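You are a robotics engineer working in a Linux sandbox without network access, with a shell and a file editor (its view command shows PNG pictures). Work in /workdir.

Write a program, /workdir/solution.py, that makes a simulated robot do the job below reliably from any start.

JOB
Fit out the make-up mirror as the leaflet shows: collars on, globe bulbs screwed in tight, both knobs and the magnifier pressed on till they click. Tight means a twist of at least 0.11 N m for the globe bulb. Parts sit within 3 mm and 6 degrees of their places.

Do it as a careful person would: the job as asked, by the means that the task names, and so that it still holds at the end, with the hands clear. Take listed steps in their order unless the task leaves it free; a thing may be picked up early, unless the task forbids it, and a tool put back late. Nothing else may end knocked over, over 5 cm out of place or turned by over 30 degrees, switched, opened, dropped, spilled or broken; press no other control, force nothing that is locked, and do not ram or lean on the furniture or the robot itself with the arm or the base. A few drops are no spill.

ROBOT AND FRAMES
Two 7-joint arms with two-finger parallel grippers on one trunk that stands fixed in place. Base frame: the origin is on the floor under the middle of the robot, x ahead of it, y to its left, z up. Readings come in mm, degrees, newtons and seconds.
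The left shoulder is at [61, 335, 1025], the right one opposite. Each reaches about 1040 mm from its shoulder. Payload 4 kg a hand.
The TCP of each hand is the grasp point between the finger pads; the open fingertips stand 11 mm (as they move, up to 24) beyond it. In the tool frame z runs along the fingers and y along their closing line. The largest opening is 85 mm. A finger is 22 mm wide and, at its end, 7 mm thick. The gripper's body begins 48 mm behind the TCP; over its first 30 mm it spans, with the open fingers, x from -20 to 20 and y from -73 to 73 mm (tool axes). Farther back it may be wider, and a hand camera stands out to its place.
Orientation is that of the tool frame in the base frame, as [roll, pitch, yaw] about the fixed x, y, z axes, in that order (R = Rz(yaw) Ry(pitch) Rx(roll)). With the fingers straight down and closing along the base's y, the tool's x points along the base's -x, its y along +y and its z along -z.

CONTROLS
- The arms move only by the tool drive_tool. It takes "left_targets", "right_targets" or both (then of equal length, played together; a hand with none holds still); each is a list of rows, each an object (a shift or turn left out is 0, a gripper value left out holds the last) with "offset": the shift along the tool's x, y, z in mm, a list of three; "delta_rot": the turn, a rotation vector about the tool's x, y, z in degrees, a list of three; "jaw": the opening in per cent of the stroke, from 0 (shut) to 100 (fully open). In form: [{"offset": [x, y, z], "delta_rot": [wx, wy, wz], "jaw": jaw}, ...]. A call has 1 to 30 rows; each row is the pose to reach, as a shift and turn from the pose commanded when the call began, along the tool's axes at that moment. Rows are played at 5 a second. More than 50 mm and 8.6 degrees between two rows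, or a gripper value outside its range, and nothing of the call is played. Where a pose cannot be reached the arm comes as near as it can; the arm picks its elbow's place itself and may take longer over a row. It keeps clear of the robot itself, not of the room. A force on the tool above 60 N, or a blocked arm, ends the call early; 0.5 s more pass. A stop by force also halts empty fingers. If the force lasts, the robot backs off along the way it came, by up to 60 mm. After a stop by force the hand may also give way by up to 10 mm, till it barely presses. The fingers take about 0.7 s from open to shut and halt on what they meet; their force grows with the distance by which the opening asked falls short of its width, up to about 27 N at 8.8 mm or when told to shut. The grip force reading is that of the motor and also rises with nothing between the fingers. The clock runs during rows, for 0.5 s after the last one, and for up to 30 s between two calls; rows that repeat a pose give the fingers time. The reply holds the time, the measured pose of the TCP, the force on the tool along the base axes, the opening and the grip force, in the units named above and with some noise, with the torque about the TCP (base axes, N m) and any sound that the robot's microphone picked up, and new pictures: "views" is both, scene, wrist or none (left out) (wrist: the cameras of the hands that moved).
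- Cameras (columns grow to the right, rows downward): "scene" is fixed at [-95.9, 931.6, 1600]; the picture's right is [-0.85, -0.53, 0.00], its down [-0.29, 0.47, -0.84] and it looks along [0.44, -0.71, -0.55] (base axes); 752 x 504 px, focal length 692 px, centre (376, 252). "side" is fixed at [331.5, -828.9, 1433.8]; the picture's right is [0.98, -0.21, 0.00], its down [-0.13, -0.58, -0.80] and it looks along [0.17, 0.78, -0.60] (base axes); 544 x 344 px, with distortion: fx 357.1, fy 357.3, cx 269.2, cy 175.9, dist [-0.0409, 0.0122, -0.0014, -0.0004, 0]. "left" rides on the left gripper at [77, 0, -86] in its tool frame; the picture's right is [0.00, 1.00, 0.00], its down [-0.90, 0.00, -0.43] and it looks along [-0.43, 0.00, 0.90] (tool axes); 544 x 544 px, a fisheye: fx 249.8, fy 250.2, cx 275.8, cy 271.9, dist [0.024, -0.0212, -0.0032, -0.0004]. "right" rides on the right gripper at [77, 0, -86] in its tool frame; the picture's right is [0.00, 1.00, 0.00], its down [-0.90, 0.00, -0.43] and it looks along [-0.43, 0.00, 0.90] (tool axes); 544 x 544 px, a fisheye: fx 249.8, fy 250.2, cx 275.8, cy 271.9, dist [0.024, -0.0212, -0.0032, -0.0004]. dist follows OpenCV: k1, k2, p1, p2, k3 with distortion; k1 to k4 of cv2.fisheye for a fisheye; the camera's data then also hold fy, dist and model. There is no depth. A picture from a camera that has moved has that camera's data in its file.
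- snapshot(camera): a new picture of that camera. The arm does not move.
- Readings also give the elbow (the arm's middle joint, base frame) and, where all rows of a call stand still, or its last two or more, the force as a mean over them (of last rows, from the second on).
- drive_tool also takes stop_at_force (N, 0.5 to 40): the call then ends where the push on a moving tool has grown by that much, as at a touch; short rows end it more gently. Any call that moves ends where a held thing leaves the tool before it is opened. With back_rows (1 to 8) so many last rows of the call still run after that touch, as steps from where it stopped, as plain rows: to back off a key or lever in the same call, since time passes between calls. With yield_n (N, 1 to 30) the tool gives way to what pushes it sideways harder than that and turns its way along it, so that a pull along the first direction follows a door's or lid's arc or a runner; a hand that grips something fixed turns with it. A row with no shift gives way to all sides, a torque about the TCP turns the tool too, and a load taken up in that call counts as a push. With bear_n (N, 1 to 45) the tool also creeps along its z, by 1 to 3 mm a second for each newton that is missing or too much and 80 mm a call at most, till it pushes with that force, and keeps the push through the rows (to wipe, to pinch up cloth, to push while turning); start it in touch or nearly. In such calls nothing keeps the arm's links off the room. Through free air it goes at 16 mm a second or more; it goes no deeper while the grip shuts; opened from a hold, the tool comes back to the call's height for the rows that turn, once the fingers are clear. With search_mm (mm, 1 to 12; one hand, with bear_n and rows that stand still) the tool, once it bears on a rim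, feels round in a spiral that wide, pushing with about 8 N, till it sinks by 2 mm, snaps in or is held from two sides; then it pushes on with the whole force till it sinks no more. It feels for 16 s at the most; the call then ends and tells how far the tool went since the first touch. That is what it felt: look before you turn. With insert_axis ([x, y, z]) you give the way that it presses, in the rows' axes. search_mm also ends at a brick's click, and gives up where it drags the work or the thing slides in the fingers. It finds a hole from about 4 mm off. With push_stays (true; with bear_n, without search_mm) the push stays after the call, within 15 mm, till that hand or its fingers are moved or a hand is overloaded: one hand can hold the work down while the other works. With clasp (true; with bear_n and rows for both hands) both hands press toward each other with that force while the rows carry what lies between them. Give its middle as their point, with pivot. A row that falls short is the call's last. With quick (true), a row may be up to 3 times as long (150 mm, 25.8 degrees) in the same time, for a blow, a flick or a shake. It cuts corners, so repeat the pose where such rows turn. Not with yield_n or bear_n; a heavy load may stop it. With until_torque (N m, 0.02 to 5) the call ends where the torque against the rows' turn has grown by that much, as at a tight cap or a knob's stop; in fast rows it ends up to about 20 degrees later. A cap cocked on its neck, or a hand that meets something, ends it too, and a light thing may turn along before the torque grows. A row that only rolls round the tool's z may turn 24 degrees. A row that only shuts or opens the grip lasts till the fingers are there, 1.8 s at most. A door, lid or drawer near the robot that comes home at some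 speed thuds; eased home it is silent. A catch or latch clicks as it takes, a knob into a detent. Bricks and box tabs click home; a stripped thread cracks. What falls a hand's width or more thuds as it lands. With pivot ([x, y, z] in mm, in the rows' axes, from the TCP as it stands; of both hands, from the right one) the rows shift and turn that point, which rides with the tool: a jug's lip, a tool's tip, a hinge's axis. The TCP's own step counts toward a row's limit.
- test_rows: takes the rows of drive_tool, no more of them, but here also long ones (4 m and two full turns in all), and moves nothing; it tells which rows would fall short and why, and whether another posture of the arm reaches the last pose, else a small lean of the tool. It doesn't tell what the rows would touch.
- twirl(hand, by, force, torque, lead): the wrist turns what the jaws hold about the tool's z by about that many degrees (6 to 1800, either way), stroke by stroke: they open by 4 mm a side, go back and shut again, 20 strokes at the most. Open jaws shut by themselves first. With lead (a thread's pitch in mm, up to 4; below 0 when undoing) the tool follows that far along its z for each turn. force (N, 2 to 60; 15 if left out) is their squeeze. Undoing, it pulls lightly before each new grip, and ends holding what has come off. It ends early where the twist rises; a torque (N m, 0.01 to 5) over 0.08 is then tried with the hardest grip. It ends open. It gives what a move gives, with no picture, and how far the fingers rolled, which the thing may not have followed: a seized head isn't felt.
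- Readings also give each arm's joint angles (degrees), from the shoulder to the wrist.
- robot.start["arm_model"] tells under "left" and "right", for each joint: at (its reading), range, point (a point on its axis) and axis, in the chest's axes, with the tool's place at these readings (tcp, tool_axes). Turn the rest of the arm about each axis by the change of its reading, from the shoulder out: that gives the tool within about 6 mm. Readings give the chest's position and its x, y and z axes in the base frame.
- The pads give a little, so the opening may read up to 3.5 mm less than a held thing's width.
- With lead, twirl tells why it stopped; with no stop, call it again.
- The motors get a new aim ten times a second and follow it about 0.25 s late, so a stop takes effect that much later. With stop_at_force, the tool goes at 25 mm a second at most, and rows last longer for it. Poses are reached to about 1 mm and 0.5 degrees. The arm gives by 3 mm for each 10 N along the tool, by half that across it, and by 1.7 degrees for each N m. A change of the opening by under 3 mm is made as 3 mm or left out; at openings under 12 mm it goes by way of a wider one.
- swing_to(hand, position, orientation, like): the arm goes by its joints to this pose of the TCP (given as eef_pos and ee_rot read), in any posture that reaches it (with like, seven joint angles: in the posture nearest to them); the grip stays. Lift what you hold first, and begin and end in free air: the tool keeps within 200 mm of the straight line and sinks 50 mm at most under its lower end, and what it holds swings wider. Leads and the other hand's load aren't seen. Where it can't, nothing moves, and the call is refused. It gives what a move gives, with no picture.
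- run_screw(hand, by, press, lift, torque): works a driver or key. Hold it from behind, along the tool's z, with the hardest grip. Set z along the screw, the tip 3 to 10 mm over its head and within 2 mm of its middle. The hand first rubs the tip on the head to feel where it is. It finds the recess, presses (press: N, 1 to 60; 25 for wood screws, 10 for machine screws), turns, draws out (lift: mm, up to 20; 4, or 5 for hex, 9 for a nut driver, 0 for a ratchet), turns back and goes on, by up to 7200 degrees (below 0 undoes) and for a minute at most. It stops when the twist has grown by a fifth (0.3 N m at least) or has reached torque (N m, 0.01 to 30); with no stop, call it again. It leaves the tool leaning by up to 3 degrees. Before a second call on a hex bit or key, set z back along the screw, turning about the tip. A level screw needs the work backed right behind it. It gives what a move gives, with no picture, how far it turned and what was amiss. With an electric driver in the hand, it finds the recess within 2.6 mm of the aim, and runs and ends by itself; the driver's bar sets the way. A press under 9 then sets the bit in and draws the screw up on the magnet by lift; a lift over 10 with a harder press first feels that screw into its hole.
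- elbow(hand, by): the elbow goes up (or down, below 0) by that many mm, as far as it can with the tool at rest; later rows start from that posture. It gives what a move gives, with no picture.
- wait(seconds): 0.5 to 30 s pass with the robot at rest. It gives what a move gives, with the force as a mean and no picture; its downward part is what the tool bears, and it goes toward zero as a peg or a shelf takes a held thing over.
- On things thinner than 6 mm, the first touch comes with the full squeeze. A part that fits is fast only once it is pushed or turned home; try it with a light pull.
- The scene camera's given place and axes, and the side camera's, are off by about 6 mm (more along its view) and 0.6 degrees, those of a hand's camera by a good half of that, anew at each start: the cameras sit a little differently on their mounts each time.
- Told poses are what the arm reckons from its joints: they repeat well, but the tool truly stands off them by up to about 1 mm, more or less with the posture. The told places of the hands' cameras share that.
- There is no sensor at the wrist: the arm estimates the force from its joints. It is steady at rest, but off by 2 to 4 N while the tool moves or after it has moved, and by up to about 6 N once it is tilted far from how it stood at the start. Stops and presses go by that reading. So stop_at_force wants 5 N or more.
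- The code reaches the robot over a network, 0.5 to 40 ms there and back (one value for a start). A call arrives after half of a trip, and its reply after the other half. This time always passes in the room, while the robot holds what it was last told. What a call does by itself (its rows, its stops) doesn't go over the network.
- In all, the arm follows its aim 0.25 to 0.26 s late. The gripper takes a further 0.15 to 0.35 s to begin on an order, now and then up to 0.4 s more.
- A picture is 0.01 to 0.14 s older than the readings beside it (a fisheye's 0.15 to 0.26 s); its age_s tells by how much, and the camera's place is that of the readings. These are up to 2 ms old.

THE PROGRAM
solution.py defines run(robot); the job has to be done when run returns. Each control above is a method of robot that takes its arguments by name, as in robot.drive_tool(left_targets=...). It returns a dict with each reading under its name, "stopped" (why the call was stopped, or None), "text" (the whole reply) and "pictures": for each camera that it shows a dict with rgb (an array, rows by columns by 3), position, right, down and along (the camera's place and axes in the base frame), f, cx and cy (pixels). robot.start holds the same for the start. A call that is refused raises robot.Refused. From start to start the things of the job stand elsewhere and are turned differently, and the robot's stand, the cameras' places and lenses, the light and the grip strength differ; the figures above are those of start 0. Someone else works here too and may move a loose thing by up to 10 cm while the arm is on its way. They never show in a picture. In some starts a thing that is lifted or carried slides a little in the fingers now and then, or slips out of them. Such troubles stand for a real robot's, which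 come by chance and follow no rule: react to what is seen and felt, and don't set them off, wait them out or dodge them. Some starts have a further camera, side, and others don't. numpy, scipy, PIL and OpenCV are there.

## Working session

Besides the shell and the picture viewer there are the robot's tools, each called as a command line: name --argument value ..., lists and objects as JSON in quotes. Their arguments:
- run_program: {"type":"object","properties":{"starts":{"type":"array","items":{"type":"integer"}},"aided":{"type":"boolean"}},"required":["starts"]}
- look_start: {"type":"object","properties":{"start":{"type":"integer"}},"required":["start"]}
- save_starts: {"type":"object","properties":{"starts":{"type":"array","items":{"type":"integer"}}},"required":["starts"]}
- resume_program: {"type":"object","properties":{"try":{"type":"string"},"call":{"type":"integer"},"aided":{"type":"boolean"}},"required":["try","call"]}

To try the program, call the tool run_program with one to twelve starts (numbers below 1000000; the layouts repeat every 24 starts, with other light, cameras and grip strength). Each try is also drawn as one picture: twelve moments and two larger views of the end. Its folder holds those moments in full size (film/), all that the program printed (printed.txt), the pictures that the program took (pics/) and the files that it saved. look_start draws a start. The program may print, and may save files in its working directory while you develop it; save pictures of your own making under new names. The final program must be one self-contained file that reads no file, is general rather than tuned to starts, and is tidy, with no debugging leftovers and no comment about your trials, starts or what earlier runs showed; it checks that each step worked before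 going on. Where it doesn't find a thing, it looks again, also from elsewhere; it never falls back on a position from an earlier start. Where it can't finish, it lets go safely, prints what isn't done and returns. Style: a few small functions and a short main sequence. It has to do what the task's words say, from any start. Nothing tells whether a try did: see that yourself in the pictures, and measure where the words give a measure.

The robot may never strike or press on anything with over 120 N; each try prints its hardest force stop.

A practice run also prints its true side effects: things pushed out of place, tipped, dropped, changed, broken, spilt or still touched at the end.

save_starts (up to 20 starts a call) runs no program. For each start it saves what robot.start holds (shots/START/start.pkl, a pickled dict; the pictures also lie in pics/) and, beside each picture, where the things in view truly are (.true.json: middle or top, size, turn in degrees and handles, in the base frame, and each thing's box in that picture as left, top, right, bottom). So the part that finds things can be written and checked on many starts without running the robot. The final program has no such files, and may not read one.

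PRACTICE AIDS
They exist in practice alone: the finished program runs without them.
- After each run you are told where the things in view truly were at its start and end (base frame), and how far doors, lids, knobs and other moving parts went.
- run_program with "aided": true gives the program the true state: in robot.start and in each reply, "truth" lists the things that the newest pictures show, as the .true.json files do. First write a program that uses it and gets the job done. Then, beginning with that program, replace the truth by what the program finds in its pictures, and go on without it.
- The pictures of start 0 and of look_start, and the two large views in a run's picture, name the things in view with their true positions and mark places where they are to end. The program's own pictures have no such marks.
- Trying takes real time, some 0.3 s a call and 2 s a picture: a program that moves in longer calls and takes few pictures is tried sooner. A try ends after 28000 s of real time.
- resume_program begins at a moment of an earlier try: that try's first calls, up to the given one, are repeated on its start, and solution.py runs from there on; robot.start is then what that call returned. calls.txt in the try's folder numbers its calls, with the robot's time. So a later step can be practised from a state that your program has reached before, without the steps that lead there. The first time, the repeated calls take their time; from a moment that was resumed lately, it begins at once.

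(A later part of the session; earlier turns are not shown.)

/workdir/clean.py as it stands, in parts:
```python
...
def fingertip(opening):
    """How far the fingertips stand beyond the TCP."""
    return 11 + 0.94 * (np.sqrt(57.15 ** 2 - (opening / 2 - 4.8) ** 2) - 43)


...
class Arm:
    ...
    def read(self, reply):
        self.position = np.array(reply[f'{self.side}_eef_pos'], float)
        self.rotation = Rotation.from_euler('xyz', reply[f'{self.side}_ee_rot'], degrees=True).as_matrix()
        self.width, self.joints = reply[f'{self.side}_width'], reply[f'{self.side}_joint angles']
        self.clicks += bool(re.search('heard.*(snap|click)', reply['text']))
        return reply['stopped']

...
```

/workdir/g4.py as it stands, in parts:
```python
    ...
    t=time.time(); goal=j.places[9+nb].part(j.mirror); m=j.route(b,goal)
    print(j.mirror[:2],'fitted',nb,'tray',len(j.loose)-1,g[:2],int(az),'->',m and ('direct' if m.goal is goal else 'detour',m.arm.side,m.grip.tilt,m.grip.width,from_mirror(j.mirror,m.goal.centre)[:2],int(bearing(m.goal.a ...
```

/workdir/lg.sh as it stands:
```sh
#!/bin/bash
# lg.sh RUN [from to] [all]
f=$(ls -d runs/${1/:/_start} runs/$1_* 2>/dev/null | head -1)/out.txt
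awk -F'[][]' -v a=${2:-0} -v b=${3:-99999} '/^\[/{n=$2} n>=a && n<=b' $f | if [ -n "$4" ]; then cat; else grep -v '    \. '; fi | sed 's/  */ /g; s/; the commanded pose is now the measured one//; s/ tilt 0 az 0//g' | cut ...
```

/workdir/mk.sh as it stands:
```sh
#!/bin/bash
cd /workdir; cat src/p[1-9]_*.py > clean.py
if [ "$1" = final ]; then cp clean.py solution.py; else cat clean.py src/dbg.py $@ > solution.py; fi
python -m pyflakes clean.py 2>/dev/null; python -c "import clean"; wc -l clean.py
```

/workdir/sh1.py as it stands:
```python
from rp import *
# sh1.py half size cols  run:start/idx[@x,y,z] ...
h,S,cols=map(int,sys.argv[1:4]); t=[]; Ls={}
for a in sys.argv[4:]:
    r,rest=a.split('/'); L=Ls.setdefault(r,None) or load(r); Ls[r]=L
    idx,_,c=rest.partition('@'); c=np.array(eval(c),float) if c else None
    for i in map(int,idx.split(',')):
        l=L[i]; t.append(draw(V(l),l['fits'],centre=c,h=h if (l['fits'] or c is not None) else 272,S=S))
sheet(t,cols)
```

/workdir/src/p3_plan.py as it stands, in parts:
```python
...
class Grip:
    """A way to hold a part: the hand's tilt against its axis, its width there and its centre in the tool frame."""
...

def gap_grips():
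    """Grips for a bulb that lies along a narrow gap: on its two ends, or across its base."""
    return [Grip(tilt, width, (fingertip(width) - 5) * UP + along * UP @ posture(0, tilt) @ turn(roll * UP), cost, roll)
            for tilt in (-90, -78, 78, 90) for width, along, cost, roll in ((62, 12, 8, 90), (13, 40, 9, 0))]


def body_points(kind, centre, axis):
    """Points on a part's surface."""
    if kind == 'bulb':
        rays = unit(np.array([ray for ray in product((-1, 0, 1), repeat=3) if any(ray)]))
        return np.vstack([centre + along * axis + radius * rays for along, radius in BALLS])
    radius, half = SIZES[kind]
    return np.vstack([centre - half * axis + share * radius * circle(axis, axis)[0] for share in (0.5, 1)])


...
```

```bash
cd /workdir; python - <<'E'
p='/workdir/src/p3_plan.py'; s=open(p).read()
a=s.index('def gap_grips'); b=s.index('def body_points')
s=s[:a]+'''def gap_grips():
    """Grips for a bulb that lies in a narrow gap: on its two ends, across its base, or askew on its globe."""
    ways = [(62, 12, 90, 0), (13, 40, 0, 0), (62, 12, 90, 6), (62, 12, 90, -6), (40, 0, 22, 0), (40, 0, -22, 0),
            (60, 11, 78, 0), (60, 11, 102, 0)]
    grips = []
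    for tilt, (rank, (width, along, roll, aside)) in product((-90, -78, 78, 90), enumerate(ways)):
        grip = Grip(tilt, width, (aside, 0, fingertip(width) - 5), 9 + rank, roll)
        grips.append(replace(grip, centre=grip.centre + along * grip.axis))
    return grips


'''+s[b:]
open(p,'w').write(s)
E
./mk.sh; sed -i 's/m.grip.width,from/m.grip.width,m.grip.cost,from/' g4.py; python g4.py 0 | cut -c1-110 | grep -vE "direct|, 9, |, 10, "; python g4.py 1 | cut -c1-110 | grep -vE "direct|, 9, |, 10, "
```

```text
967 clean.py
[725. -80.] fitted 0 tray 3 [ -43. -172.] 156 -> ('detour', 'right', 78, 60, 15, array([  10., -480.]), 45) 3.
[725. -30.] fitted 3 tray 0 [  -6. -184.] 159 -> ('detour', 'right', 78, 60, 15, array([  10., -480.]), 45) 2.
[725.  70.] fitted 5 tray 0 [  45. -171.] -174 -> None 1.3
[725. -80.] fitted 0 tray 2 [ -32. -180.] 155 -> ('detour', 'right', 78, 60, 15, array([  10., -480.]), 45) 2.
[725.  70.] fitted 5 tray 0 [-127. -173.] -155 -> ('detour', 'right', -78, 40, 14, array([  10., -480.]), 45) 
[675. -30.] fitted 0 tray 2 [ -57. -173.] 45 -> ('detour', 'right', 90, 40, 14, array([ -40., -480.]), 0) 1.5
[625. -30.] fitted 0 tray 2 [-111. -181.] 147 -> None 1.2
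[625.  20.] fitted 3 tray 0 [  33. -187.] -42 -> ('detour', 'right', 85, 40, 5.567901234567901, array([  10., 
[625. -30.] fitted 3 tray 0 [ -61. -172.] 22 -> ('detour', 'right', -78, 62, 11, array([  10., -480.]), 0) 1.4
[725. -30.] fitted 5 tray 0 [ -35. -179.] -147 -> None 1.1
[ 625. -130.] fitted 3 tray 0 [   9. -185.] -40 -> ('detour', 'right', 70, 40, 4.419753086419753, array([  10.
[675.  70.] fitted 0 tray 1 [   5. -186.] -37 -> ('detour', 'right', -78, 60, 15, array([ -40., -480.]), 0) 1.
[725. -80.] fitted 5 tray 0 [ -15. -174.] 40 -> None 0.9
[675. -80.] fitted 5 tray 0 [  44. -173.] 138 -> ('detour', 'right', 90, 40, 13, array([ -40., -480.]), 0) 1.7
[ 625. -130.] fitted 3 tray 0 [  -2. -185.] -37 -> ('detour', 'right', 78, 40, 13, array([  10., -480.]), 0) 1
[ 675. -130.] fitted 3 tray 0 [ -54. -172.] 47 -> ('detour', 'right', 90, 40, 14, array([ -40., -480.]), 0) 1.
[ 625. -130.] fitted 5 tray 0 [  -0. -186.] -44 -> None 0.9
[675. -30.] fitted 3 tray 0 [ -77. -182.] 27 -> ('detour', 'right', -78, 60, 16, array([ -40., -480.]), 0) 1.3
[625.  70.] fitted 5 tray 0 [  18. -174.] 34 -> ('detour', 'right', 90, 40, 14, array([  10., -480.]), 0) 1.3
[725. -80.] fitted 5 tray 0 [  -2. -179.] -152 -> ('detour', 'right', 78, 60, 16, array([  10., -480.]), 45) 2
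[625. -80.] fitted 5 tray 0 [ -90. -187.] 166 -> ('detour', 'right', 78, 62, 12, array([  10., -480.]), 0) 1.5
```

run_program --starts '[27,32,33,45,34,44,25,31]' --aided true

```text
start 27: the program ran to its end; ended at 1951 s after 1205 calls; force stops 0; side effects: none; picture: runs/017_start27/film.png
truly, at the start (base frame, mm): make-up mirror middle [725.0, -80.0, 827.0], turned -90.0 degrees; brass collar middle [615.0, 135.0, 811.0], turned -90.0 degrees; brass collar middle [615.0, 200.0, 811.0], turned -90.0 degrees; brass collar middle [680.0, 135.0, 811.0], turned -90.0 degrees; brass collar middle [680.0, 200.0, 811.0], turned -90.0 degrees; brass collar middle [782.0, 119.0, 811.0], turned -16.0 degrees; brass collar middle [745.0, 200.0, 811.0], turned -90.0 degrees; globe bulb middle [623.0, -319.0, 841.0], turned -90.0 degrees; globe bulb middle [685.0, -319.0, 841.0], turned -90.0 degrees; globe bulb middle [764.0, -271.0, 821.0], turned 31.0 degrees; globe bulb middle [607.0, -526.0, 817.0], turned -120.0 degrees; globe bulb middle [685.0, -381.0, 841.0], turned -90.0 degrees; globe bulb middle [754.0, -466.0, 822.0], turned -66.0 degrees; dimmer knob middle [564.0, 216.0, 812.0], turned -109.0 degrees; dimmer knob middle [754.0, 253.0, 814.0], turned 0.0 degrees; spot magnifier middle [654.0, 293.0, 815.0], turned 74.0 degrees
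truly, at the end (base frame, mm): make-up mirror middle [725.0, -81.0, 827.0], turned -90.0 degrees; brass collar middle [671.0, 37.0, 839.0], turned -100.0 degrees; brass collar middle [669.0, -199.0, 839.0], turned -118.0 degrees; brass collar middle [745.0, 36.0, 839.0], turned -91.0 degrees; brass collar middle [744.0, -199.0, 839.0], turned -119.0 degrees; brass collar middle [820.0, 36.0, 839.0], turned -12.0 degrees; brass collar middle [819.0, -200.0, 839.0], turned -117.0 degrees; globe bulb middle [744.0, -199.0, 867.0], turned 103.0 degrees; globe bulb middle [819.0, -200.0, 867.0], turned 104.0 degrees; globe bulb middle [746.0, 37.0, 867.0], turned 89.0 degrees; globe bulb middle [671.0, 37.0, 867.0], turned 152.0 degrees; globe bulb middle [669.0, -199.0, 867.0], turned 105.0 degrees; globe bulb middle [821.0, 36.0, 867.0], turned 11.0 degrees; dimmer knob middle [624.0, -142.0, 842.0], turned -140.0 degrees; dimmer knob middle [625.0, -18.0, 842.0], turned -33.0 degrees; spot magnifier middle [627.0, -80.0, 843.0], turned 34.0 degrees

start 32: the program ran to its end; ended at 1795 s after 1123 calls; force stops 0; side effects: none; picture: runs/017_start32/film.png
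truly, at the start (base frame, mm): make-up mirror middle [625.0, -30.0, 827.0], turned -90.0 degrees; brass collar middle [554.0, 194.0, 811.0], turned 179.0 degrees; brass collar middle [515.0, 250.0, 811.0], turned -90.0 degrees; brass collar middle [614.0, 181.0, 811.0], turned 156.0 degrees; brass collar middle [580.0, 250.0, 811.0], turned -90.0 degrees; brass collar middle [671.0, 198.0, 811.0], turned 5.0 degrees; brass collar middle [657.0, 303.0, 811.0], turned 30.0 degrees; globe bulb middle [500.0, -202.0, 821.0], turned 94.0 degrees; globe bulb middle [585.0, -269.0, 841.0], turned -90.0 degrees; globe bulb middle [647.0, -269.0, 841.0], turned -90.0 degrees; globe bulb middle [495.0, -388.0, 825.0], turned -58.0 degrees; globe bulb middle [564.0, -391.0, 822.0], turned -135.0 degrees; globe bulb middle [715.0, -316.0, 822.0], turned 25.0 degrees; dimmer knob middle [507.0, 305.0, 814.0], turned -9.0 degrees; dimmer knob middle [691.0, 360.0, 814.0], turned 54.0 degrees; spot magnifier middle [573.0, 332.0, 815.0], turned 155.0 degrees
truly, at the end (base frame, mm): make-up mirror middle [625.0, -32.0, 827.0], turned -90.0 degrees; brass collar middle [570.0, 87.0, 839.0], turned 169.0 degrees; brass collar middle [645.0, -149.0, 839.0], turned -118.0 degrees; brass collar middle [646.0, 87.0, 839.0], turned 156.0 degrees; brass collar middle [721.0, -149.0, 839.0], turned -118.0 degrees; brass collar middle [721.0, 87.0, 839.0], turned -5.0 degrees; brass collar middle [570.0, -150.0, 839.0], turned -9.0 degrees; globe bulb middle [720.0, -150.0, 867.0], turned -137.0 degrees; globe bulb middle [570.0, -149.0, 867.0], turned 104.0 degrees; globe bulb middle [645.0, -150.0, 867.0], turned 102.0 degrees; globe bulb middle [570.0, 87.0, 867.0], turned 22.0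 degrees; globe bulb middle [645.0, 86.0, 867.0], turned 51.0 degrees; globe bulb middle [720.0, 86.0, 867.0], turned -45.0 degrees; dimmer knob middle [525.0, -93.0, 842.0], turned -98.0 degrees; dimmer knob middle [525.0, 31.0, 842.0], turned -37.0 degrees; spot magnifier middle [527.0, -31.0, 843.0], turned 115.0 degrees

start 33: the program ran to its end; ended at 1748 s after 1108 calls; force stops 0; side effects: none; picture: runs/017_start33/film.png
truly, at the start (base frame, mm): make-up mirror middle [625.0, 70.0, 827.0], turned -90.0 degrees; brass collar middle [515.0, 285.0, 811.0], turned -90.0 degrees; brass collar middle [512.0, 364.0, 811.0], turned 165.0 degrees; brass collar middle [579.0, 307.0, 811.0], turned 148.0 degrees; brass collar middle [652.0, 472.0, 810.0], turned 42.0 degrees; brass collar middle [682.0, 270.0, 811.0], turned -54.0 degrees; brass collar middle [654.0, 357.0, 811.0], turned 167.0 degrees; globe bulb middle [487.0, -124.0, 821.0], turned -175.0 degrees; globe bulb middle [585.0, -169.0, 841.0], turned -90.0 degrees; globe bulb middle [654.0, -120.0, 826.0], turned 90.0 degrees; globe bulb middle [577.0, -303.0, 822.0], turned -75.0 degrees; globe bulb middle [585.0, -231.0, 841.0], turned -90.0 degrees; globe bulb middle [706.0, -297.0, 822.0], turned -39.0 degrees; dimmer knob middle [477.0, 419.0, 814.0], turned -114.0 degrees; dimmer knob middle [655.0, 420.0, 814.0], turned -90.0 degrees; spot magnifier middle [582.0, 420.0, 815.0], turned -90.0 degrees
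truly, at the end (base frame, mm): make-up mirror middle [627.0, 69.0, 827.0], turned -90.0 degrees; brass collar middle [572.0, 186.0, 839.0], turned -99.0 degrees; brass collar middle [647.0, -49.0, 839.0], turned 135.0 degrees; brass collar middle [646.0, 187.0, 839.0], turned 139.0 degrees; brass collar middle [573.0, -50.0, 839.0], turned -6.0 degrees; brass collar middle [721.0, 187.0, 839.0], turned -53.0 degrees; brass collar middle [722.0, -49.0, 839.0], turned 136.0 degrees; globe bulb middle [722.0, 187.0, 867.0], turned 46.0 degrees; globe bulb middle [647.0, -49.0, 867.0], turned 125.0 degrees; globe bulb middle [722.0, -49.0, 867.0], turned 41.0 degrees; globe bulb middle [647.0, 187.0, 867.0], turned -122.0 degrees; globe bulb middle [572.0, -50.0, 867.0], turned 112.0 degrees; globe bulb middle [572.0, 186.0, 867.0], turned -67.0 degrees; dimmer knob middle [527.0, 6.0, 842.0], turned 156.0 degrees; dimmer knob middle [527.0, 130.0, 842.0], turned -142.0 degrees; spot magnifier middle [529.0, 68.0, 843.0], turned -130.0 degrees

start 45: the program ran to its end; ended at 1904 s after 1163 calls; force stops 0; side effects: none; picture: runs/017_start45/film.png
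truly, at the start (base frame, mm): make-up mirror middle [725.0, -80.0, 827.0], turned -90.0 degrees; brass collar middle [615.0, 135.0, 811.0], turned -90.0 degrees; brass collar middle [615.0, 200.0, 811.0], turned -90.0 degrees; brass collar middle [680.0, 135.0, 811.0], turned -90.0 degrees; brass collar middle [680.0, 200.0, 811.0], turned -90.0 degrees; brass collar middle [780.0, 131.0, 811.0], turned 15.0 degrees; brass collar middle [745.0, 200.0, 811.0], turned -90.0 degrees; globe bulb middle [623.0, -319.0, 841.0], turned -90.0 degrees; globe bulb middle [677.0, -261.0, 822.0], turned 125.0 degrees; globe bulb middle [755.0, -269.0, 827.0], turned 139.0 degrees; globe bulb middle [608.0, -452.0, 822.0], turned -81.0 degrees; globe bulb middle [735.0, -471.0, 822.0], turned -122.0 degrees; globe bulb middle [747.0, -381.0, 841.0], turned -90.0 degrees; dimmer knob middle [572.0, 322.0, 812.0], turned 127.0 degrees; dimmer knob middle [755.0, 270.0, 814.0], turned -90.0 degrees; spot magnifier middle [687.0, 297.0, 815.0], turned 161.0 degrees
truly, at the end (base frame, mm): make-up mirror middle [727.0, -80.0, 827.0], turned -90.0 degrees; brass collar middle [673.0, 38.0, 839.0], turned -103.0 degrees; brass collar middle [673.0, -198.0, 839.0], turned -118.0 degrees; brass collar middle [747.0, 37.0, 839.0], turned -93.0 degrees; brass collar middle [747.0, -199.0, 839.0], turned -116.0 degrees; brass collar middle [823.0, 37.0, 839.0], turned 15.0 degrees; brass collar middle [822.0, -198.0, 839.0], turned -117.0 degrees; globe bulb middle [747.0, -198.0, 867.0], turned 104.0 degrees; globe bulb middle [822.0, -199.0, 867.0], turned -93.0 degrees; globe bulb middle [673.0, 38.0, 867.0], turned 31.0 degrees; globe bulb middle [748.0, 38.0, 867.0], turned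 46.0 degrees; globe bulb middle [823.0, 37.0, 867.0], turned 91.0 degrees; globe bulb middle [672.0, -198.0, 867.0], turned 102.0 degrees; dimmer knob middle [627.0, -18.0, 842.0], turned 36.0 degrees; dimmer knob middle [627.0, -142.0, 842.0], turned -119.0 degrees; spot magnifier middle [629.0, -80.0, 843.0], turned 121.0 degrees

start 34: the program ran to its end; ended at 2186 s after 1330 calls; force stops 0; side effects: none; picture: runs/017_start34/film.png
truly, at the start (base frame, mm): make-up mirror middle [675.0, -80.0, 827.0], turned -90.0 degrees; brass collar middle [565.0, 135.0, 811.0], turned -90.0 degrees; brass collar middle [565.0, 200.0, 811.0], turned -90.0 degrees; brass collar middle [630.0, 135.0, 811.0], turned -90.0 degrees; brass collar middle [630.0, 200.0, 811.0], turned -90.0 degrees; brass collar middle [695.0, 135.0, 811.0], turned -90.0 degrees; brass collar middle [695.0, 200.0, 811.0], turned -90.0 degrees; globe bulb middle [573.0, -319.0, 841.0], turned -90.0 degrees; globe bulb middle [638.0, -271.0, 826.0], turned 96.0 degrees; globe bulb middle [703.0, -271.0, 826.0], turned 122.0 degrees; globe bulb middle [622.0, -426.0, 826.0], turned -82.0 degrees; globe bulb middle [560.0, -458.0, 822.0], turned 29.0 degrees; globe bulb middle [684.0, -494.0, 817.0], turned -120.0 degrees; dimmer knob middle [532.0, 324.0, 812.0], turned -39.0 degrees; dimmer knob middle [727.0, 311.0, 814.0], turned -54.0 degrees; spot magnifier middle [632.0, 270.0, 815.0], turned -90.0 degrees
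truly, at the end (base frame, mm): make-up mirror middle [677.0, -81.0, 827.0], turned -90.0 degrees; brass collar middle [622.0, 38.0, 839.0], turned -102.0 degrees; brass collar middle [622.0, -199.0, 839.0], turned -129.0 degrees; brass collar middle [697.0, 37.0, 839.0], turned -101.0 degrees; brass collar middle [697.0, -200.0, 839.0], turned -119.0 degrees; brass collar middle [772.0, 37.0, 839.0], turned -92.0 degrees; brass collar middle [771.0, -199.0, 839.0], turned -116.0 degrees; globe bulb middle [621.0, -199.0, 867.0], turned 103.0 degrees; globe bulb middle [771.0, -199.0, 867.0], turned 17.0 degrees; globe bulb middle [696.0, -199.0, 867.0], turned -34.0 degrees; globe bulb middle [772.0, 37.0, 867.0], turned 23.0 degrees; globe bulb middle [697.0, 37.0, 867.0], turned 37.0 degrees; globe bulb middle [622.0, 37.0, 867.0], turned 134.0 degrees; dimmer knob middle [577.0, -143.0, 842.0], turned -127.0 degrees; dimmer knob middle [577.0, -19.0, 842.0], turned -145.0 degrees; spot magnifier middle [579.0, -81.0, 843.0], turned -120.0 degrees

start 44: the program ran to its end; ended at 1802 s after 1113 calls; force stops 0; side effects: none; picture: runs/017_start44/film.png
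truly, at the start (base frame, mm): make-up mirror middle [725.0, -30.0, 827.0], turned -90.0 degrees; brass collar middle [615.0, 185.0, 811.0], turned -90.0 degrees; brass collar middle [615.0, 250.0, 811.0], turned -90.0 degrees; brass collar middle [680.0, 185.0, 811.0], turned -90.0 degrees; brass collar middle [680.0, 250.0, 811.0], turned -90.0 degrees; brass collar middle [745.0, 185.0, 811.0], turned -90.0 degrees; brass collar middle [775.0, 263.0, 811.0], turned -171.0 degrees; globe bulb middle [623.0, -269.0, 841.0], turned -90.0 degrees; globe bulb middle [676.0, -220.0, 826.0], turned 103.0 degrees; globe bulb middle [747.0, -269.0, 841.0], turned -90.0 degrees; globe bulb middle [600.0, -379.0, 826.0], turned -47.0 degrees; globe bulb middle [707.0, -450.0, 817.0], turned -164.0 degrees; globe bulb middle [756.0, -390.0, 822.0], turned -177.0 degrees; dimmer knob middle [752.0, 374.0, 812.0], turned -97.0 degrees; dimmer knob middle [719.0, 326.0, 814.0], turned -10.0 degrees; spot magnifier middle [659.0, 370.0, 814.0], turned -6.0 degrees
truly, at the end (base frame, mm): make-up mirror middle [725.0, -28.0, 827.0], turned -90.0 degrees; brass collar middle [671.0, 90.0, 839.0], turned -92.0 degrees; brass collar middle [669.0, -146.0, 839.0], turned -118.0 degrees; brass collar middle [746.0, 89.0, 839.0], turned -100.0 degrees; brass collar middle [744.0, -146.0, 839.0], turned -118.0 degrees; brass collar middle [821.0, 88.0, 839.0], turned -97.0 degrees; brass collar middle [819.0, -147.0, 839.0], turned 166.0 degrees; globe bulb middle [669.0, -146.0, 867.0], turned 103.0 degrees; globe bulb middle [819.0, -147.0, 867.0], turned 3.0 degrees; globe bulb middle [744.0, -147.0, 867.0], turned 101.0 degrees; globe bulb middle [821.0, 89.0, 867.0],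 turned 11.0 degrees; globe bulb middle [746.0, 89.0, 867.0], turned 180.0 degrees; globe bulb middle [671.0, 90.0, 867.0], turned 31.0 degrees; dimmer knob middle [625.0, 34.0, 842.0], turned -140.0 degrees; dimmer knob middle [625.0, -90.0, 842.0], turned -49.0 degrees; spot magnifier middle [627.0, -28.0, 843.0], turned -37.0 degrees

start 25: the program ran to its end; ended at 1364 s after 1016 calls; force stops 0; side effects: none; picture: runs/017_start25/film.png
truly, at the start (base frame, mm): make-up mirror middle [725.0, -80.0, 827.0], turned -90.0 degrees; brass collar middle [615.0, 135.0, 811.0], turned -90.0 degrees; brass collar middle [615.0, 200.0, 811.0], turned -90.0 degrees; brass collar middle [680.0, 135.0, 811.0], turned -90.0 degrees; brass collar middle [673.0, 190.0, 811.0], turned 92.0 degrees; brass collar middle [759.0, 112.0, 811.0], turned -35.0 degrees; brass collar middle [745.0, 200.0, 811.0], turned -90.0 degrees; globe bulb middle [667.0, -259.0, 822.0], turned 127.0 degrees; globe bulb middle [685.0, -319.0, 841.0], turned -90.0 degrees; globe bulb middle [747.0, -319.0, 841.0], turned -90.0 degrees; globe bulb middle [707.0, -490.0, 817.0], turned -149.0 degrees; globe bulb middle [685.0, -381.0, 841.0], turned -90.0 degrees; globe bulb middle [653.0, -447.0, 822.0], turned 10.0 degrees; dimmer knob middle [768.0, 324.0, 811.0], turned -8.0 degrees; dimmer knob middle [755.0, 270.0, 814.0], turned -90.0 degrees; spot magnifier middle [682.0, 270.0, 815.0], turned -90.0 degrees
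truly, at the end (base frame, mm): make-up mirror middle [725.0, -80.0, 827.0], turned -90.0 degrees; brass collar middle [615.0, 135.0, 811.0], turned -90.0 degrees; brass collar middle [615.0, 200.0, 811.0], turned -90.0 degrees; brass collar middle [680.0, 135.0, 811.0], turned -90.0 degrees; brass collar middle [673.0, 190.0, 811.0], turned 92.0 degrees; brass collar middle [759.0, 112.0, 811.0], turned -35.0 degrees; brass collar middle [745.0, 200.0, 811.0], turned -90.0 degrees; globe bulb middle [667.0, -259.0, 822.0], turned 127.0 degrees; globe bulb middle [685.0, -319.0, 841.0], turned -90.0 degrees; globe bulb middle [747.0, -319.0, 841.0], turned -90.0 degrees; globe bulb middle [707.0, -490.0, 817.0], turned -149.0 degrees; globe bulb middle [685.0, -381.0, 841.0], turned -90.0 degrees; globe bulb middle [653.0, -447.0, 822.0], turned 10.0 degrees; dimmer knob middle [768.0, 324.0, 811.0], turned -8.0 degrees; dimmer knob middle [755.0, 270.0, 814.0], turned -90.0 degrees; spot magnifier middle [682.0, 270.0, 815.0], turned -91.0 degrees
Stopped: no magnifier lies where it can be gripped. Not done: magnifier, knob, knob, collar, collar, collar, collar, collar, collar, bulb, bulb, bulb, bulb, bulb, bulb

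start 31: the program ran to its end; ended at 1895 s after 1143 calls; force stops 0; side effects: none; picture: runs/017_start31/film.png
truly, at the start (base frame, mm): make-up mirror middle [725.0, 20.0, 827.0], turned -90.0 degrees; brass collar middle [615.0, 235.0, 811.0], turned -90.0 degrees; brass collar middle [615.0, 300.0, 811.0], turned -90.0 degrees; brass collar middle [687.0, 217.0, 811.0], turned 171.0 degrees; brass collar middle [680.0, 300.0, 811.0], turned -90.0 degrees; brass collar middle [745.0, 235.0, 811.0], turned -90.0 degrees; brass collar middle [745.0, 300.0, 811.0], turned -90.0 degrees; globe bulb middle [620.0, -168.0, 826.0], turned 86.0 degrees; globe bulb middle [685.0, -219.0, 841.0], turned -90.0 degrees; globe bulb middle [747.0, -219.0, 841.0], turned -90.0 degrees; globe bulb middle [623.0, -281.0, 841.0], turned -90.0 degrees; globe bulb middle [715.0, -358.0, 822.0], turned -31.0 degrees; globe bulb middle [607.0, -356.0, 822.0], turned 138.0 degrees; dimmer knob middle [608.0, 420.0, 812.0], turned -16.0 degrees; dimmer knob middle [783.0, 398.0, 814.0], turned -53.0 degrees; spot magnifier middle [682.0, 370.0, 815.0], turned -90.0 degrees
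truly, at the end (base frame, mm): make-up mirror middle [728.0, 18.0, 827.0], turned -90.0 degrees; brass collar middle [674.0, 136.0, 839.0], turned -98.0 degrees; brass collar middle [672.0, -100.0, 839.0], turned -130.0 degrees; brass collar middle [749.0, 135.0, 839.0], turned 161.0 degrees; brass collar middle [747.0, -101.0, 839.0], turned -119.0 degrees; brass collar middle [824.0, 136.0, 839.0], turned -88.0 degrees; brass collar middle [822.0, -101.0, 839.0], turned -119.0 degrees; globe bulb middle [749.0, 135.0, 867.0], turned 10.0 degrees; globe bulb middle [748.0, -101.0, 867.0], turned 102.0 degrees; globe bulb middle [823.0, -101.0, 867.0], turned 102.0 degrees; globe bulb middle [673.0, -100.0, 867.0], turned 104.0 degrees; globe bulb middle [674.0, 136.0, 867.0], turned 114.0 degrees; globe bulb middle [824.0, 135.0, 867.0], turned 32.0 degrees; dimmer knob middle [628.0, -44.0, 842.0], turned -95.0 degrees; dimmer knob middle [629.0, 80.0, 842.0], turned -73.0 degrees; spot magnifier middle [630.0, 18.0, 843.0], turned -121.0 degrees
```

```bash
cd /workdir; W=160 ./lg.sh 017:25 0 130; for s in 27 32 33 45 34 44 31; do echo == $s; W=200 ./lg.sh 017:$s | grep -E 'TROUBLE|> set_down|> press|Traceback|real |REFUSED|w (62|13|60) '; done
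```

```text
[0] > find_mirror
[22] register [1, 2, 3] [724.9 -80.5 0. ] moved [-0.1 6.5 1. ] n 18 [ 4.2 -1.2 1.3 -0.4 -0.6 -0.1]
[40] register [4, 5, 6] [725.4 -80.8 -0.2] moved [ 0.5 -0.4 -0.3] n 17 [-1.5 -0.9 1.6 -0.1 -0.3 -0.1]
[40] > complete magnifier(-98, 0)
[40] > put_on magnifier(-98, 0)
[40] > scan [641.5 199.5 820. ]
[49] < scan pic 7 
 <collar [615.1 133.9 811.3] s 0.69> 
 <collar [615.3 199.3 811. ] s 0.68> 
 <collar [673.5 189. 811.4] s 0.67> 
 <collar [680.1 133.8 811.8] s 0.66> 
 <collar [745.7 198.6 811.5] s 0.64> 
 <knob [755.6 268.5 813.5] s 0.58> 
 <magnifier [683.2 269.4 813.6] s 0.51>
[49] > scan [683.2 269.4 813.6]
[58] < scan pic 9 
 <collar [615.4 199.8 812.6] s 0.68> 
 <collar [673.2 189.4 811.8] s 0.67> 
 <collar [745.5 198.9 811.9] s 0.66> 
 <collar [679.8 134.9 812.9] s 0.65> 
 <magnifier [682.7 269.2 814.8] s 0.59> 
 <knob [768.8 323.2 811.8] tilt 14 az 98 s 0.58> 
 <knob [755.8 268.9 813.6] s 0.53>
[58] > pick (<magnifier [682.7 269.2 814.8] s 0.59>, left, <grip tilt 15 w 52 c 0.1>, R(lean 15 to -10 yaw -10), R(lean 15 to -40 yaw -40))
[63] refine pick pic [11] <magnifier [682.5 269.9 814.8] s 0.61> moved [-0.2 0.7 0. ] 0.0 truth-seen [-0.5 0.1 0.2] tilt 0
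[70] register [12] [725.5 -81. -0.2] moved [ 0. -0.2 -0. ] n 4 
[70] refine line_up pic [12] <magnifier [594.2 -52.6 860.9] tilt 2 az 49 s 0.25> moved [ 1. -1. -0.2] 2.0 truth-seen [-0.2 1.6 -4.9] tilt 0
[80] register [13] [725.5 -81.3 -0.3] moved [ 0. -0.2 -0.1] n 5 
[80] refine line_up pic [13] <magnifier [594.9 -53.8 879.5] tilt 6 az 91 s 0.27> moved [ 1.2 -2.6 -0.2] 6.1 truth-seen [-0.9 2.8 -5.5] tilt 0
[88] register [14] [725.4 -81. -0.3] moved [-0.1 0.3 0. ] n 5 
[88] refine line_up pic [14] <magnifier [592.6 -52.3 880.5] tilt 4 az 4 s 0.25> moved [ 0.2 -1.1 -0.2] 3.9 truth-seen [ 0.4 1.3 -5.5] tilt 1
[93] TROUBLE the magnifier did not go in
[93] > recover magnifier(-98, 0)
[93] > free_hands
[94] > set_down (<magnifier [682.7 269.2 814.8] s 0.59>, left, <grip tilt 15 w 52 c 0.1>, R(lean 15 to -10 yaw -10), R(lean 15 to -40 yaw -40)) ([680.9 269.5 83
[117] register [15, 16, 17] [725.5 -80.4 -0.2] moved [0.1 0.5 0. ] n 17 [-1. -0.7 1.6 -0.1 -0.4 -0.1]
[117] > scan [624.5 -78.7 825. ]
[128] < scan pic 18 
 <magnifier [624.3 -80.7 836. ] tilt 13 az -123 s 0.44>
[128] > scan [627.5 -80.1 843. ]
== 27
[390] > pick (<bulb [ 753.2 -266.3 824.2] tilt 77 az 159 s 0.52>, right, <grip tilt 78 w 62 c 9.0>, R(lean 28 to 67 yaw 63), R(lean 24 to -45 yaw -50))
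[398] > set_down (<bulb [ 753.2 -266.3 824.2] tilt 77 az 159 s 0.52>, right, <grip tilt 78 w 62 c 9.0>, R(lean 28 to 67 yaw 63), R(lean 24 to -45 yaw -50)) ([ 720.7 -564.9 830.1], R(lean 24 to -45 yaw
[423] > set_down (<bulb [ 742.6 -465.5 824.3] tilt 76 az 175 s 0.57>, right, <grip tilt -65 w 40 c 2.1>, R(lean 12 to -27 yaw -3), R(lean 22 to -35 yaw -97)) ([ 828.6 -558.1 833.1], R(lean 22 to -35 y
[564] > set_down (<bulb [ 595.4 -524.7 819.6] tilt 75 az 170 s 0.55>, right, <grip tilt -65 w 40 c 2.1>, R(lean 10 to -10 yaw -10), R(lean 22 to -35 yaw -97)) ([ 828.4 -558.5 833.1], R(lean 22 to -35 
[724] > pick (<bulb [ 907.8 -604.3 819.1] tilt 77 az 33 s 0.52>, right, <grip tilt 90 w 62 c 12.0>, R(lean 63 to -51 yaw -65), R(lean 28 to -19 yaw -48))
[732] > set_down (<bulb [ 907.8 -604.3 819.1] tilt 77 az 33 s 0.52>, right, <grip tilt 90 w 62 c 12.0>, R(lean 63 to -51 yaw -65), R(lean 28 to -19 yaw -48)) ([ 721.4 -570.7 832.2], R(lean 28 to -19 y
[1205] real 1015 cpu 136
== 32
[422] > pick (<bulb [ 511.8 -204.2 824.5] tilt 75 az -8 s 0.50>, right, <grip tilt -78 w 62 c 9.0>, R(lean 21 to -93 yaw 77), R(lean 39 to -93 yaw 81))
[430] > set_down (<bulb [ 511.8 -204.2 824.5] tilt 75 az -8 s 0.50>, right, <grip tilt -78 w 62 c 9.0>, R(lean 21 to -93 yaw 77), R(lean 39 to -93 yaw 81)) ([ 625.7 -501.8 828.4], R(lean 39 to -93 yaw
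[1123] real 935 cpu 103
== 33
[391] > pick (<bulb [ 663.8 -113.1 824.3] tilt 101 az 38 s 0.54>, right, <grip tilt 90 w 13 c 10.0>, R(lean 21 to -82 yaw 40), R(lean 16 to -38 yaw -1))
[399] > set_down (<bulb [ 663.8 -113.1 824.3] tilt 101 az 38 s 0.54>, right, <grip tilt 90 w 13 c 10.0>, R(lean 21 to -82 yaw 40), R(lean 16 to -38 yaw -1)) ([ 591.4 -407.8 830.2], R(lean 16 to -38 ya
[1108] real 929 cpu 99
== 45
[384] > set_down (<bulb [ 751.4 -258.5 825. ] tilt 101 az 110 s 0.54>, right, <grip tilt 80 w 40 c 3.2>, R(lean 21 to -68 yaw 110), R(lean 15 to -35 yaw 42)) ([ 734.3 -557.9 833.6], R(lean 15 to -35 y
[400] > pick (<bulb [ 689. -259.8 824.8] tilt 76 az 7 s 0.53>, right, <grip tilt 78 w 62 c 9.0>, R(lean 4 to 69 yaw -83), R(lean 39 to -3 yaw -9))
[408] > set_down (<bulb [ 689. -259.8 824.8] tilt 76 az 7 s 0.53>, right, <grip tilt 78 w 62 c 9.0>, R(lean 4 to 69 yaw -83), R(lean 39 to -3 yaw -9)) ([ 828.7 -570.8 828.4], R(lean 39 to -3 yaw -9)) 
[424] > pick (<bulb [ 747.7 -473.2 824.2] tilt 75 az -7 s 0.55>, right, <grip tilt 90 w 62 c 9.0>, R(lean 15 to -19 yaw -97), R(lean 24 to 32 yaw -2))
[432] > set_down (<bulb [ 747.7 -473.2 824.2] tilt 75 az -7 s 0.55>, right, <grip tilt 90 w 62 c 9.0>, R(lean 15 to -19 yaw -97), R(lean 24 to 32 yaw -2)) ([ 831.9 -384.1 835.2], R(lean 24 to 32 yaw -
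[577] > pick (<bulb [ 596.9 -448.9 823.9] tilt 77 az 161 s 0.60>, right, <grip tilt 78 w 62 c 9.0>, R(lean 40 to 67 yaw 62), R(lean 29 to -1 yaw -7))
[585] > set_down (<bulb [ 596.9 -448.9 823.9] tilt 77 az 161 s 0.60>, right, <grip tilt 78 w 62 c 9.0>, R(lean 40 to 67 yaw 62), R(lean 29 to -1 yaw -7)) ([ 830. -381.3 834.6], R(lean 29 to -1 yaw -7)
[1163] real 1005 cpu 130
== 34
[332] TROUBLE the left hand met something
[453] > set_down (<bulb [ 707.9 -260.8 824.2] tilt 100 az 72 s 0.56>, right, <grip tilt 95 w 40 c 4.5>, R(lean 6 to -85 yaw 73), R(lean 21 to -30 yaw -1)) ([ 632.6 -558.1 833.2], R(lean 21 to -30 yaw 
[469] > pick (<bulb [ 647.2 -263.5 824.5] tilt 101 az 45 s 0.59>, right, <grip tilt 90 w 13 c 10.0>, R(lean 12 to -112 yaw 45), R(lean 14 to 24 yaw 44))
[477] > set_down (<bulb [ 647.2 -263.5 824.5] tilt 101 az 45 s 0.59>, right, <grip tilt 90 w 13 c 10.0>, R(lean 12 to -112 yaw 45), R(lean 14 to 24 yaw 44)) ([ 704.9 -589.5 830.4], R(lean 14 to 24 yaw
[501] > set_down (<bulb [ 614.3 -435.8 823.7] tilt 103 az -134 s 0.57>, right, <grip tilt -70 w 40 c 4.4>, R(lean 37 to 73 yaw 45), R(lean 20 to -23 yaw -96)) ([ 780.4 -367.6 842. ], R(lean 20 to -23 
[640] > set_down (<bulb [ 548.8 -456.7 824.9] tilt 77 az 168 s 0.62>, right, <grip tilt -65 w 40 c 2.1>, R(lean 12 to -18 yaw -11), R(lean 22 to -35 yaw -97)) ([ 782. -367. 838.1], R(lean 22 to -35 ya
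[806] TROUBLE the bulb did not go in
[807] > set_down (<bulb [ 695.1 -501.2 819.3] tilt 74 az -30 s 0.52>, right, <grip tilt 65 w 40 c 2.1>, R(lean 13 to 106 yaw -26), R(lean 65 to 30 yaw 30)) ([ 695.9 -504.1 832.3], R(lean 13 to 106 yaw
[873] > set_down (<bulb [ 694.5 -504.7 819. ] tilt 76 az -23 s 0.50>, right, <grip tilt 80 w 40 c 3.2>, R(lean 13 to 53 yaw -20), R(lean 20 to 7 yaw 86)) ([ 782.6 -371.5 838.3], R(lean 20 to 7 yaw 86)
[1330] real 1141 cpu 155
== 44
[398] > set_down (<bulb [ 685.7 -210.7 824.7] tilt 98 az 42 s 0.58>, right, <grip tilt 90 w 40 c 14.0>, R(lean 15 to -80 yaw 65), R(lean 28 to -19 yaw 64)) ([ 725.6 -557.3 836. ], R(lean 28 to -19 yaw
[421] > set_down (<bulb [ 767.8 -393.3 824.8] tilt 75 az -22 s 0.52>, right, <grip tilt 85 w 40 c 5.6>, R(lean 24 to 46 yaw -18), R(lean 21 to 20 yaw 87)) ([ 777.8 -512.6 836.9], R(lean 21 to 20 yaw 8
[1113] real 940 cpu 104
== 31
[372] > pick (<bulb [ 630.9 -162.4 824.8] tilt 101 az 35 s 0.58>, right, <grip tilt 90 w 13 c 10.0>, R(lean 18 to -91 yaw 36), R(lean 14 to 24 yaw 44))
[380] > set_down (<bulb [ 630.9 -162.4 824.8] tilt 101 az 35 s 0.58>, right, <grip tilt 90 w 13 c 10.0>, R(lean 18 to -91 yaw 36), R(lean 14 to 24 yaw 44)) ([ 703.8 -489.9 830.4], R(lean 14 to 24 yaw 
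[403] > set_down (<bulb [ 706.3 -365.6 824.7] tilt 78 az -146 s 0.57>, right, <grip tilt -65 w 40 c 2.1>, R(lean 13 to 52 yaw 33), R(lean 22 to -35 yaw -97)) ([ 831.4 -457.6 833.1], R(lean 22 to -35 y
[686] > set_down (<bulb [ 868.5 -467.2 819.5] tilt 76 az 72 s 0.57>, right, <grip tilt 75 w 40 c 4.8>, R(lean 22 to -23 yaw 67), R(lean 24 to -53 yaw 39)) ([ 730.3 -455.3 836.5], R(lean 24 to -53 yaw 
[1143] real 1016 cpu 121
```

```bash
cd /workdir; W=210 ./lg.sh 017:25 63 94 all; python sh1.py 90 400 4 017:25/11,12,13,14 017:25/18,19@624,-80,840
```

```text
[63] refine pick pic [11] <magnifier [682.5 269.9 814.8] s 0.61> moved [-0.2 0.7 0. ] 0.0 truth-seen [-0.5 0.1 0.2] tilt 0
[64] . drive l 2 t 94.9 [681.4, 269.4, 861.0] w 64.5 F [-0.1 1.7 0.8] Mz 0.18 q [ 1 43 -6 82 4 41 2]
[65] . drive l 20 {'stop_at_force': 10} t 99.5 [680.9, 269.7, 837.0] w 64.5 F [-1.5 1. 0.2] Mz 0.03 q [ 1 44 -6 83 5 38 2]
[66] . drive l 1 t 101.1 [680.6, 269.8, 837.0] w 51.5 F [0.5 0.1 0. ] Mz 0.05 q [ 1 45 -6 82 5 38 2]
[67] . drive l 3 t 102.3 [680.9, 269.4, 883.7] w 51.1 F [-1. 1.1 -0.9] Mz -0.09 q [ 1 41 -6 80 4 45 2]
[68] . drive l 9 t 104.6 [591.7, -51.1, 882.3] w 51.1 F [ 0. 0.8 -0.1] Mz 0.03 q [ 28 45 -13 72 11 48 -3]
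[69] . drive l 1 t 105.3 [591.7, -50.5, 882.7] w 51.1 F [ 0.2 0.9 -0.4] Mz 0.02 q [ 28 45 -13 72 11 48 -3]
[70] register [12] [725.5 -81. -0.2] moved [ 0. -0.2 -0. ] n 4 
[70] refine line_up pic [12] <magnifier [594.2 -52.6 860.9] tilt 2 az 49 s 0.25> moved [ 1. -1. -0.2] 2.0 truth-seen [-0.2 1.6 -4.9] tilt 0
[71] . drive l 2 t 106.5 [625.0, -77.9, 881.9] w 51.1 F [-1.2 0.3 0.4] Mz -0.02 q [ 30 51 -12 60 11 55 -2]
[72] . drive l 2 t 107.4 [625.4, -79.5, 876.8] w 51.1 F [ 0. -0.2 0.3] Mz 0.1 q [ 30 52 -12 60 11 54 -2]
[73] . drive l 2 t 108.3 [624.9, -78.1, 875.8] w 51.1 F [-1. 0.8 -0.2] Mz 0.21 q [ 30 51 -12 61 11 54 -2]
[74] . drive l 20 {'stop_at_force': 6} t 111.6 [625.3, -78.9, 871.6] w 51.1 F [0. 0.3 2.2] Mz 0.21 q [ 30 52 -12 61 11 53 -2] !! stopped in row 14 (left hand): the force on the tool changed by as much as was as
[75] . drive l 10 {'bear_n': 9, 'search_mm': 5} t 128.7 [624.6, -79.7, 871.6] w 51.1 F [2. 3.7 7.4] Mz 0.16 q [ 31 51 -12 62 11 52 -3] !! the left tool went since the first touch: [-0.7, -0.7, -0.1]
[76] . drive l 2 t 129.7 [619.7, -82.8, 893.9] w 51.1 F [-1.3 0.3 0.1] Mz 0.1 q [ 31 50 -12 60 11 55 -3]
[77] . drive l 2 t 130.6 [624.2, -80.1, 901.8] w 51.1 F [-0.8 -0.3 0.1] Mz 0.13 q [ 31 50 -12 59 11 57 -3]
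[78] . drive l 2 t 131.5 [592.3, -49.9, 901.4] w 51.1 F [ 0.8 -1.3 0.3] Mz 0.01 q [ 28 44 -13 72 10 50 -1]
[79] . drive l 1 t 132.3 [592.3, -49.9, 901.3] w 51.1 F [ 0.8 -1.4 0.4] Mz 0.0 q [ 28 44 -13 72 10 50 -1]
[80] register [13] [725.5 -81.3 -0.3] moved [ 0. -0.2 -0.1] n 5 
[80] refine line_up pic [13] <magnifier [594.9 -53.8 879.5] tilt 6 az 91 s 0.27> moved [ 1.2 -2.6 -0.2] 6.1 truth-seen [-0.9 2.8 -5.5] tilt 0
[81] . drive l 2 t 133.6 [625.0, -78.9, 901.5] w 51.1 F [-1.2 0.5 -0.2] Mz -0.01 q [ 34 53 -10 52 13 65 -3]
[82] . drive l 2 t 134.5 [625.5, -79.3, 875.7] w 51.1 F [ 0.6 0.7 -1.2] Mz 0.01 q [34 54 -9 54 13 62 -3]
[83] . drive l 20 {'stop_at_force': 6} t 137.2 [625.3, -80.8, 873.6] w 51.1 F [-0.1 0. 0.9] Mz 0.11 q [34 54 -9 54 13 61 -3] !! stopped in row 11 (left hand): the force on the tool changed by as much as was ask
[84] . drive l 10 {'bear_n': 9, 'search_mm': 5} t 144.7 [626.2, -82.1, 873.2] w 51.1 F [0.3 1. 0.3] Mz 0.0 q [ 34 55 -10 53 13 62 -2] !! the left tool went since the first touch: [0.9, -1.4, -0.6] stopped in ro
[85] . drive l 2 t 145.8 [627.4, -82.2, 902.8] w 51.1 F [-0.8 0.3 -0.2] Mz -0.11 q [ 34 54 -10 50 12 66 -2]
[86] . drive l 3 t 147.0 [590.8, -50.0, 901.8] w 51.1 F [-0.2 -1.4 -1.2] Mz 0.08 q [ 28 44 -12 71 10 51 -2]
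[87] . drive l 1 t 147.7 [591.1, -50.1, 902.3] w 51.1 F [-0.4 -0.7 0.1] Mz 0.08 q [ 28 44 -12 71 10 51 -2]
[88] register [14] [725.4 -81. -0.3] moved [-0.1 0.3 0. ] n 5 
[88] refine line_up pic [14] <magnifier [592.6 -52.3 880.5] tilt 4 az 4 s 0.25> moved [ 0.2 -1.1 -0.2] 3.9 truth-seen [ 0.4 1.3 -5.5] tilt 1
[89] . drive l 2 t 148.9 [625.5, -78.6, 902.4] w 51.1 F [-1.2 -0.3 -0.4] Mz -0.03 q [ 30 50 -12 58 10 57 -1]
[90] . drive l 2 t 149.8 [626.3, -78.2, 875.4] w 51.1 F [-1.4 -0.2 0.4] Mz -0.07 q [ 30 52 -12 60 10 54 -1]
[91] . drive l 20 {'stop_at_force': 6} t 153.2 [625.9, -78.7, 871.7] w 51.1 F [-0.1 -0.4 1.5] Mz 0.01 q [ 30 52 -12 61 10 53 -1] !! stopped in row 14 (left hand): the force on the tool changed by as much as was
[92] . drive l 10 {'bear_n': 9, 'search_mm': 5} t 161.4 [624.7, -78.6, 871.6] w 51.1 F [ 0. -1.1 -0.2] Mz -0.08 q [ 30 51 -11 64 11 50 -2] !! the left tool went since the first touch: [-1.5, 0.2, 0.2] stopped i
[93] . drive l 2 t 162.3 [624.5, -78.7, 901.9] w 51.1 F [-1.2 0.8 -0.2] Mz -0.03 q [ 30 49 -11 61 10 54 -2]
[93] TROUBLE the magnifier did not go in
[93] > recover magnifier(-98, 0)
[93] > free_hands
[94] . drive l 1 t 163.1 [624.5, -78.7, 901.6] w 51.1 F [-1.3 0.7 -0.3] Mz -0.02 q [ 30 49 -11 61 10 54 -2]
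[94] > set_down (<magnifier [682.7 269.2 814.8] s 0.59>, left, <grip tilt 15 w 52 c 0.1>, R(lean 15 to -10 yaw -10), R(lean 15 to -40 yaw -40)) ([680.9 269.5 836.4], R(lean 15 to -10 yaw -10)) <magnifier [682.7
```

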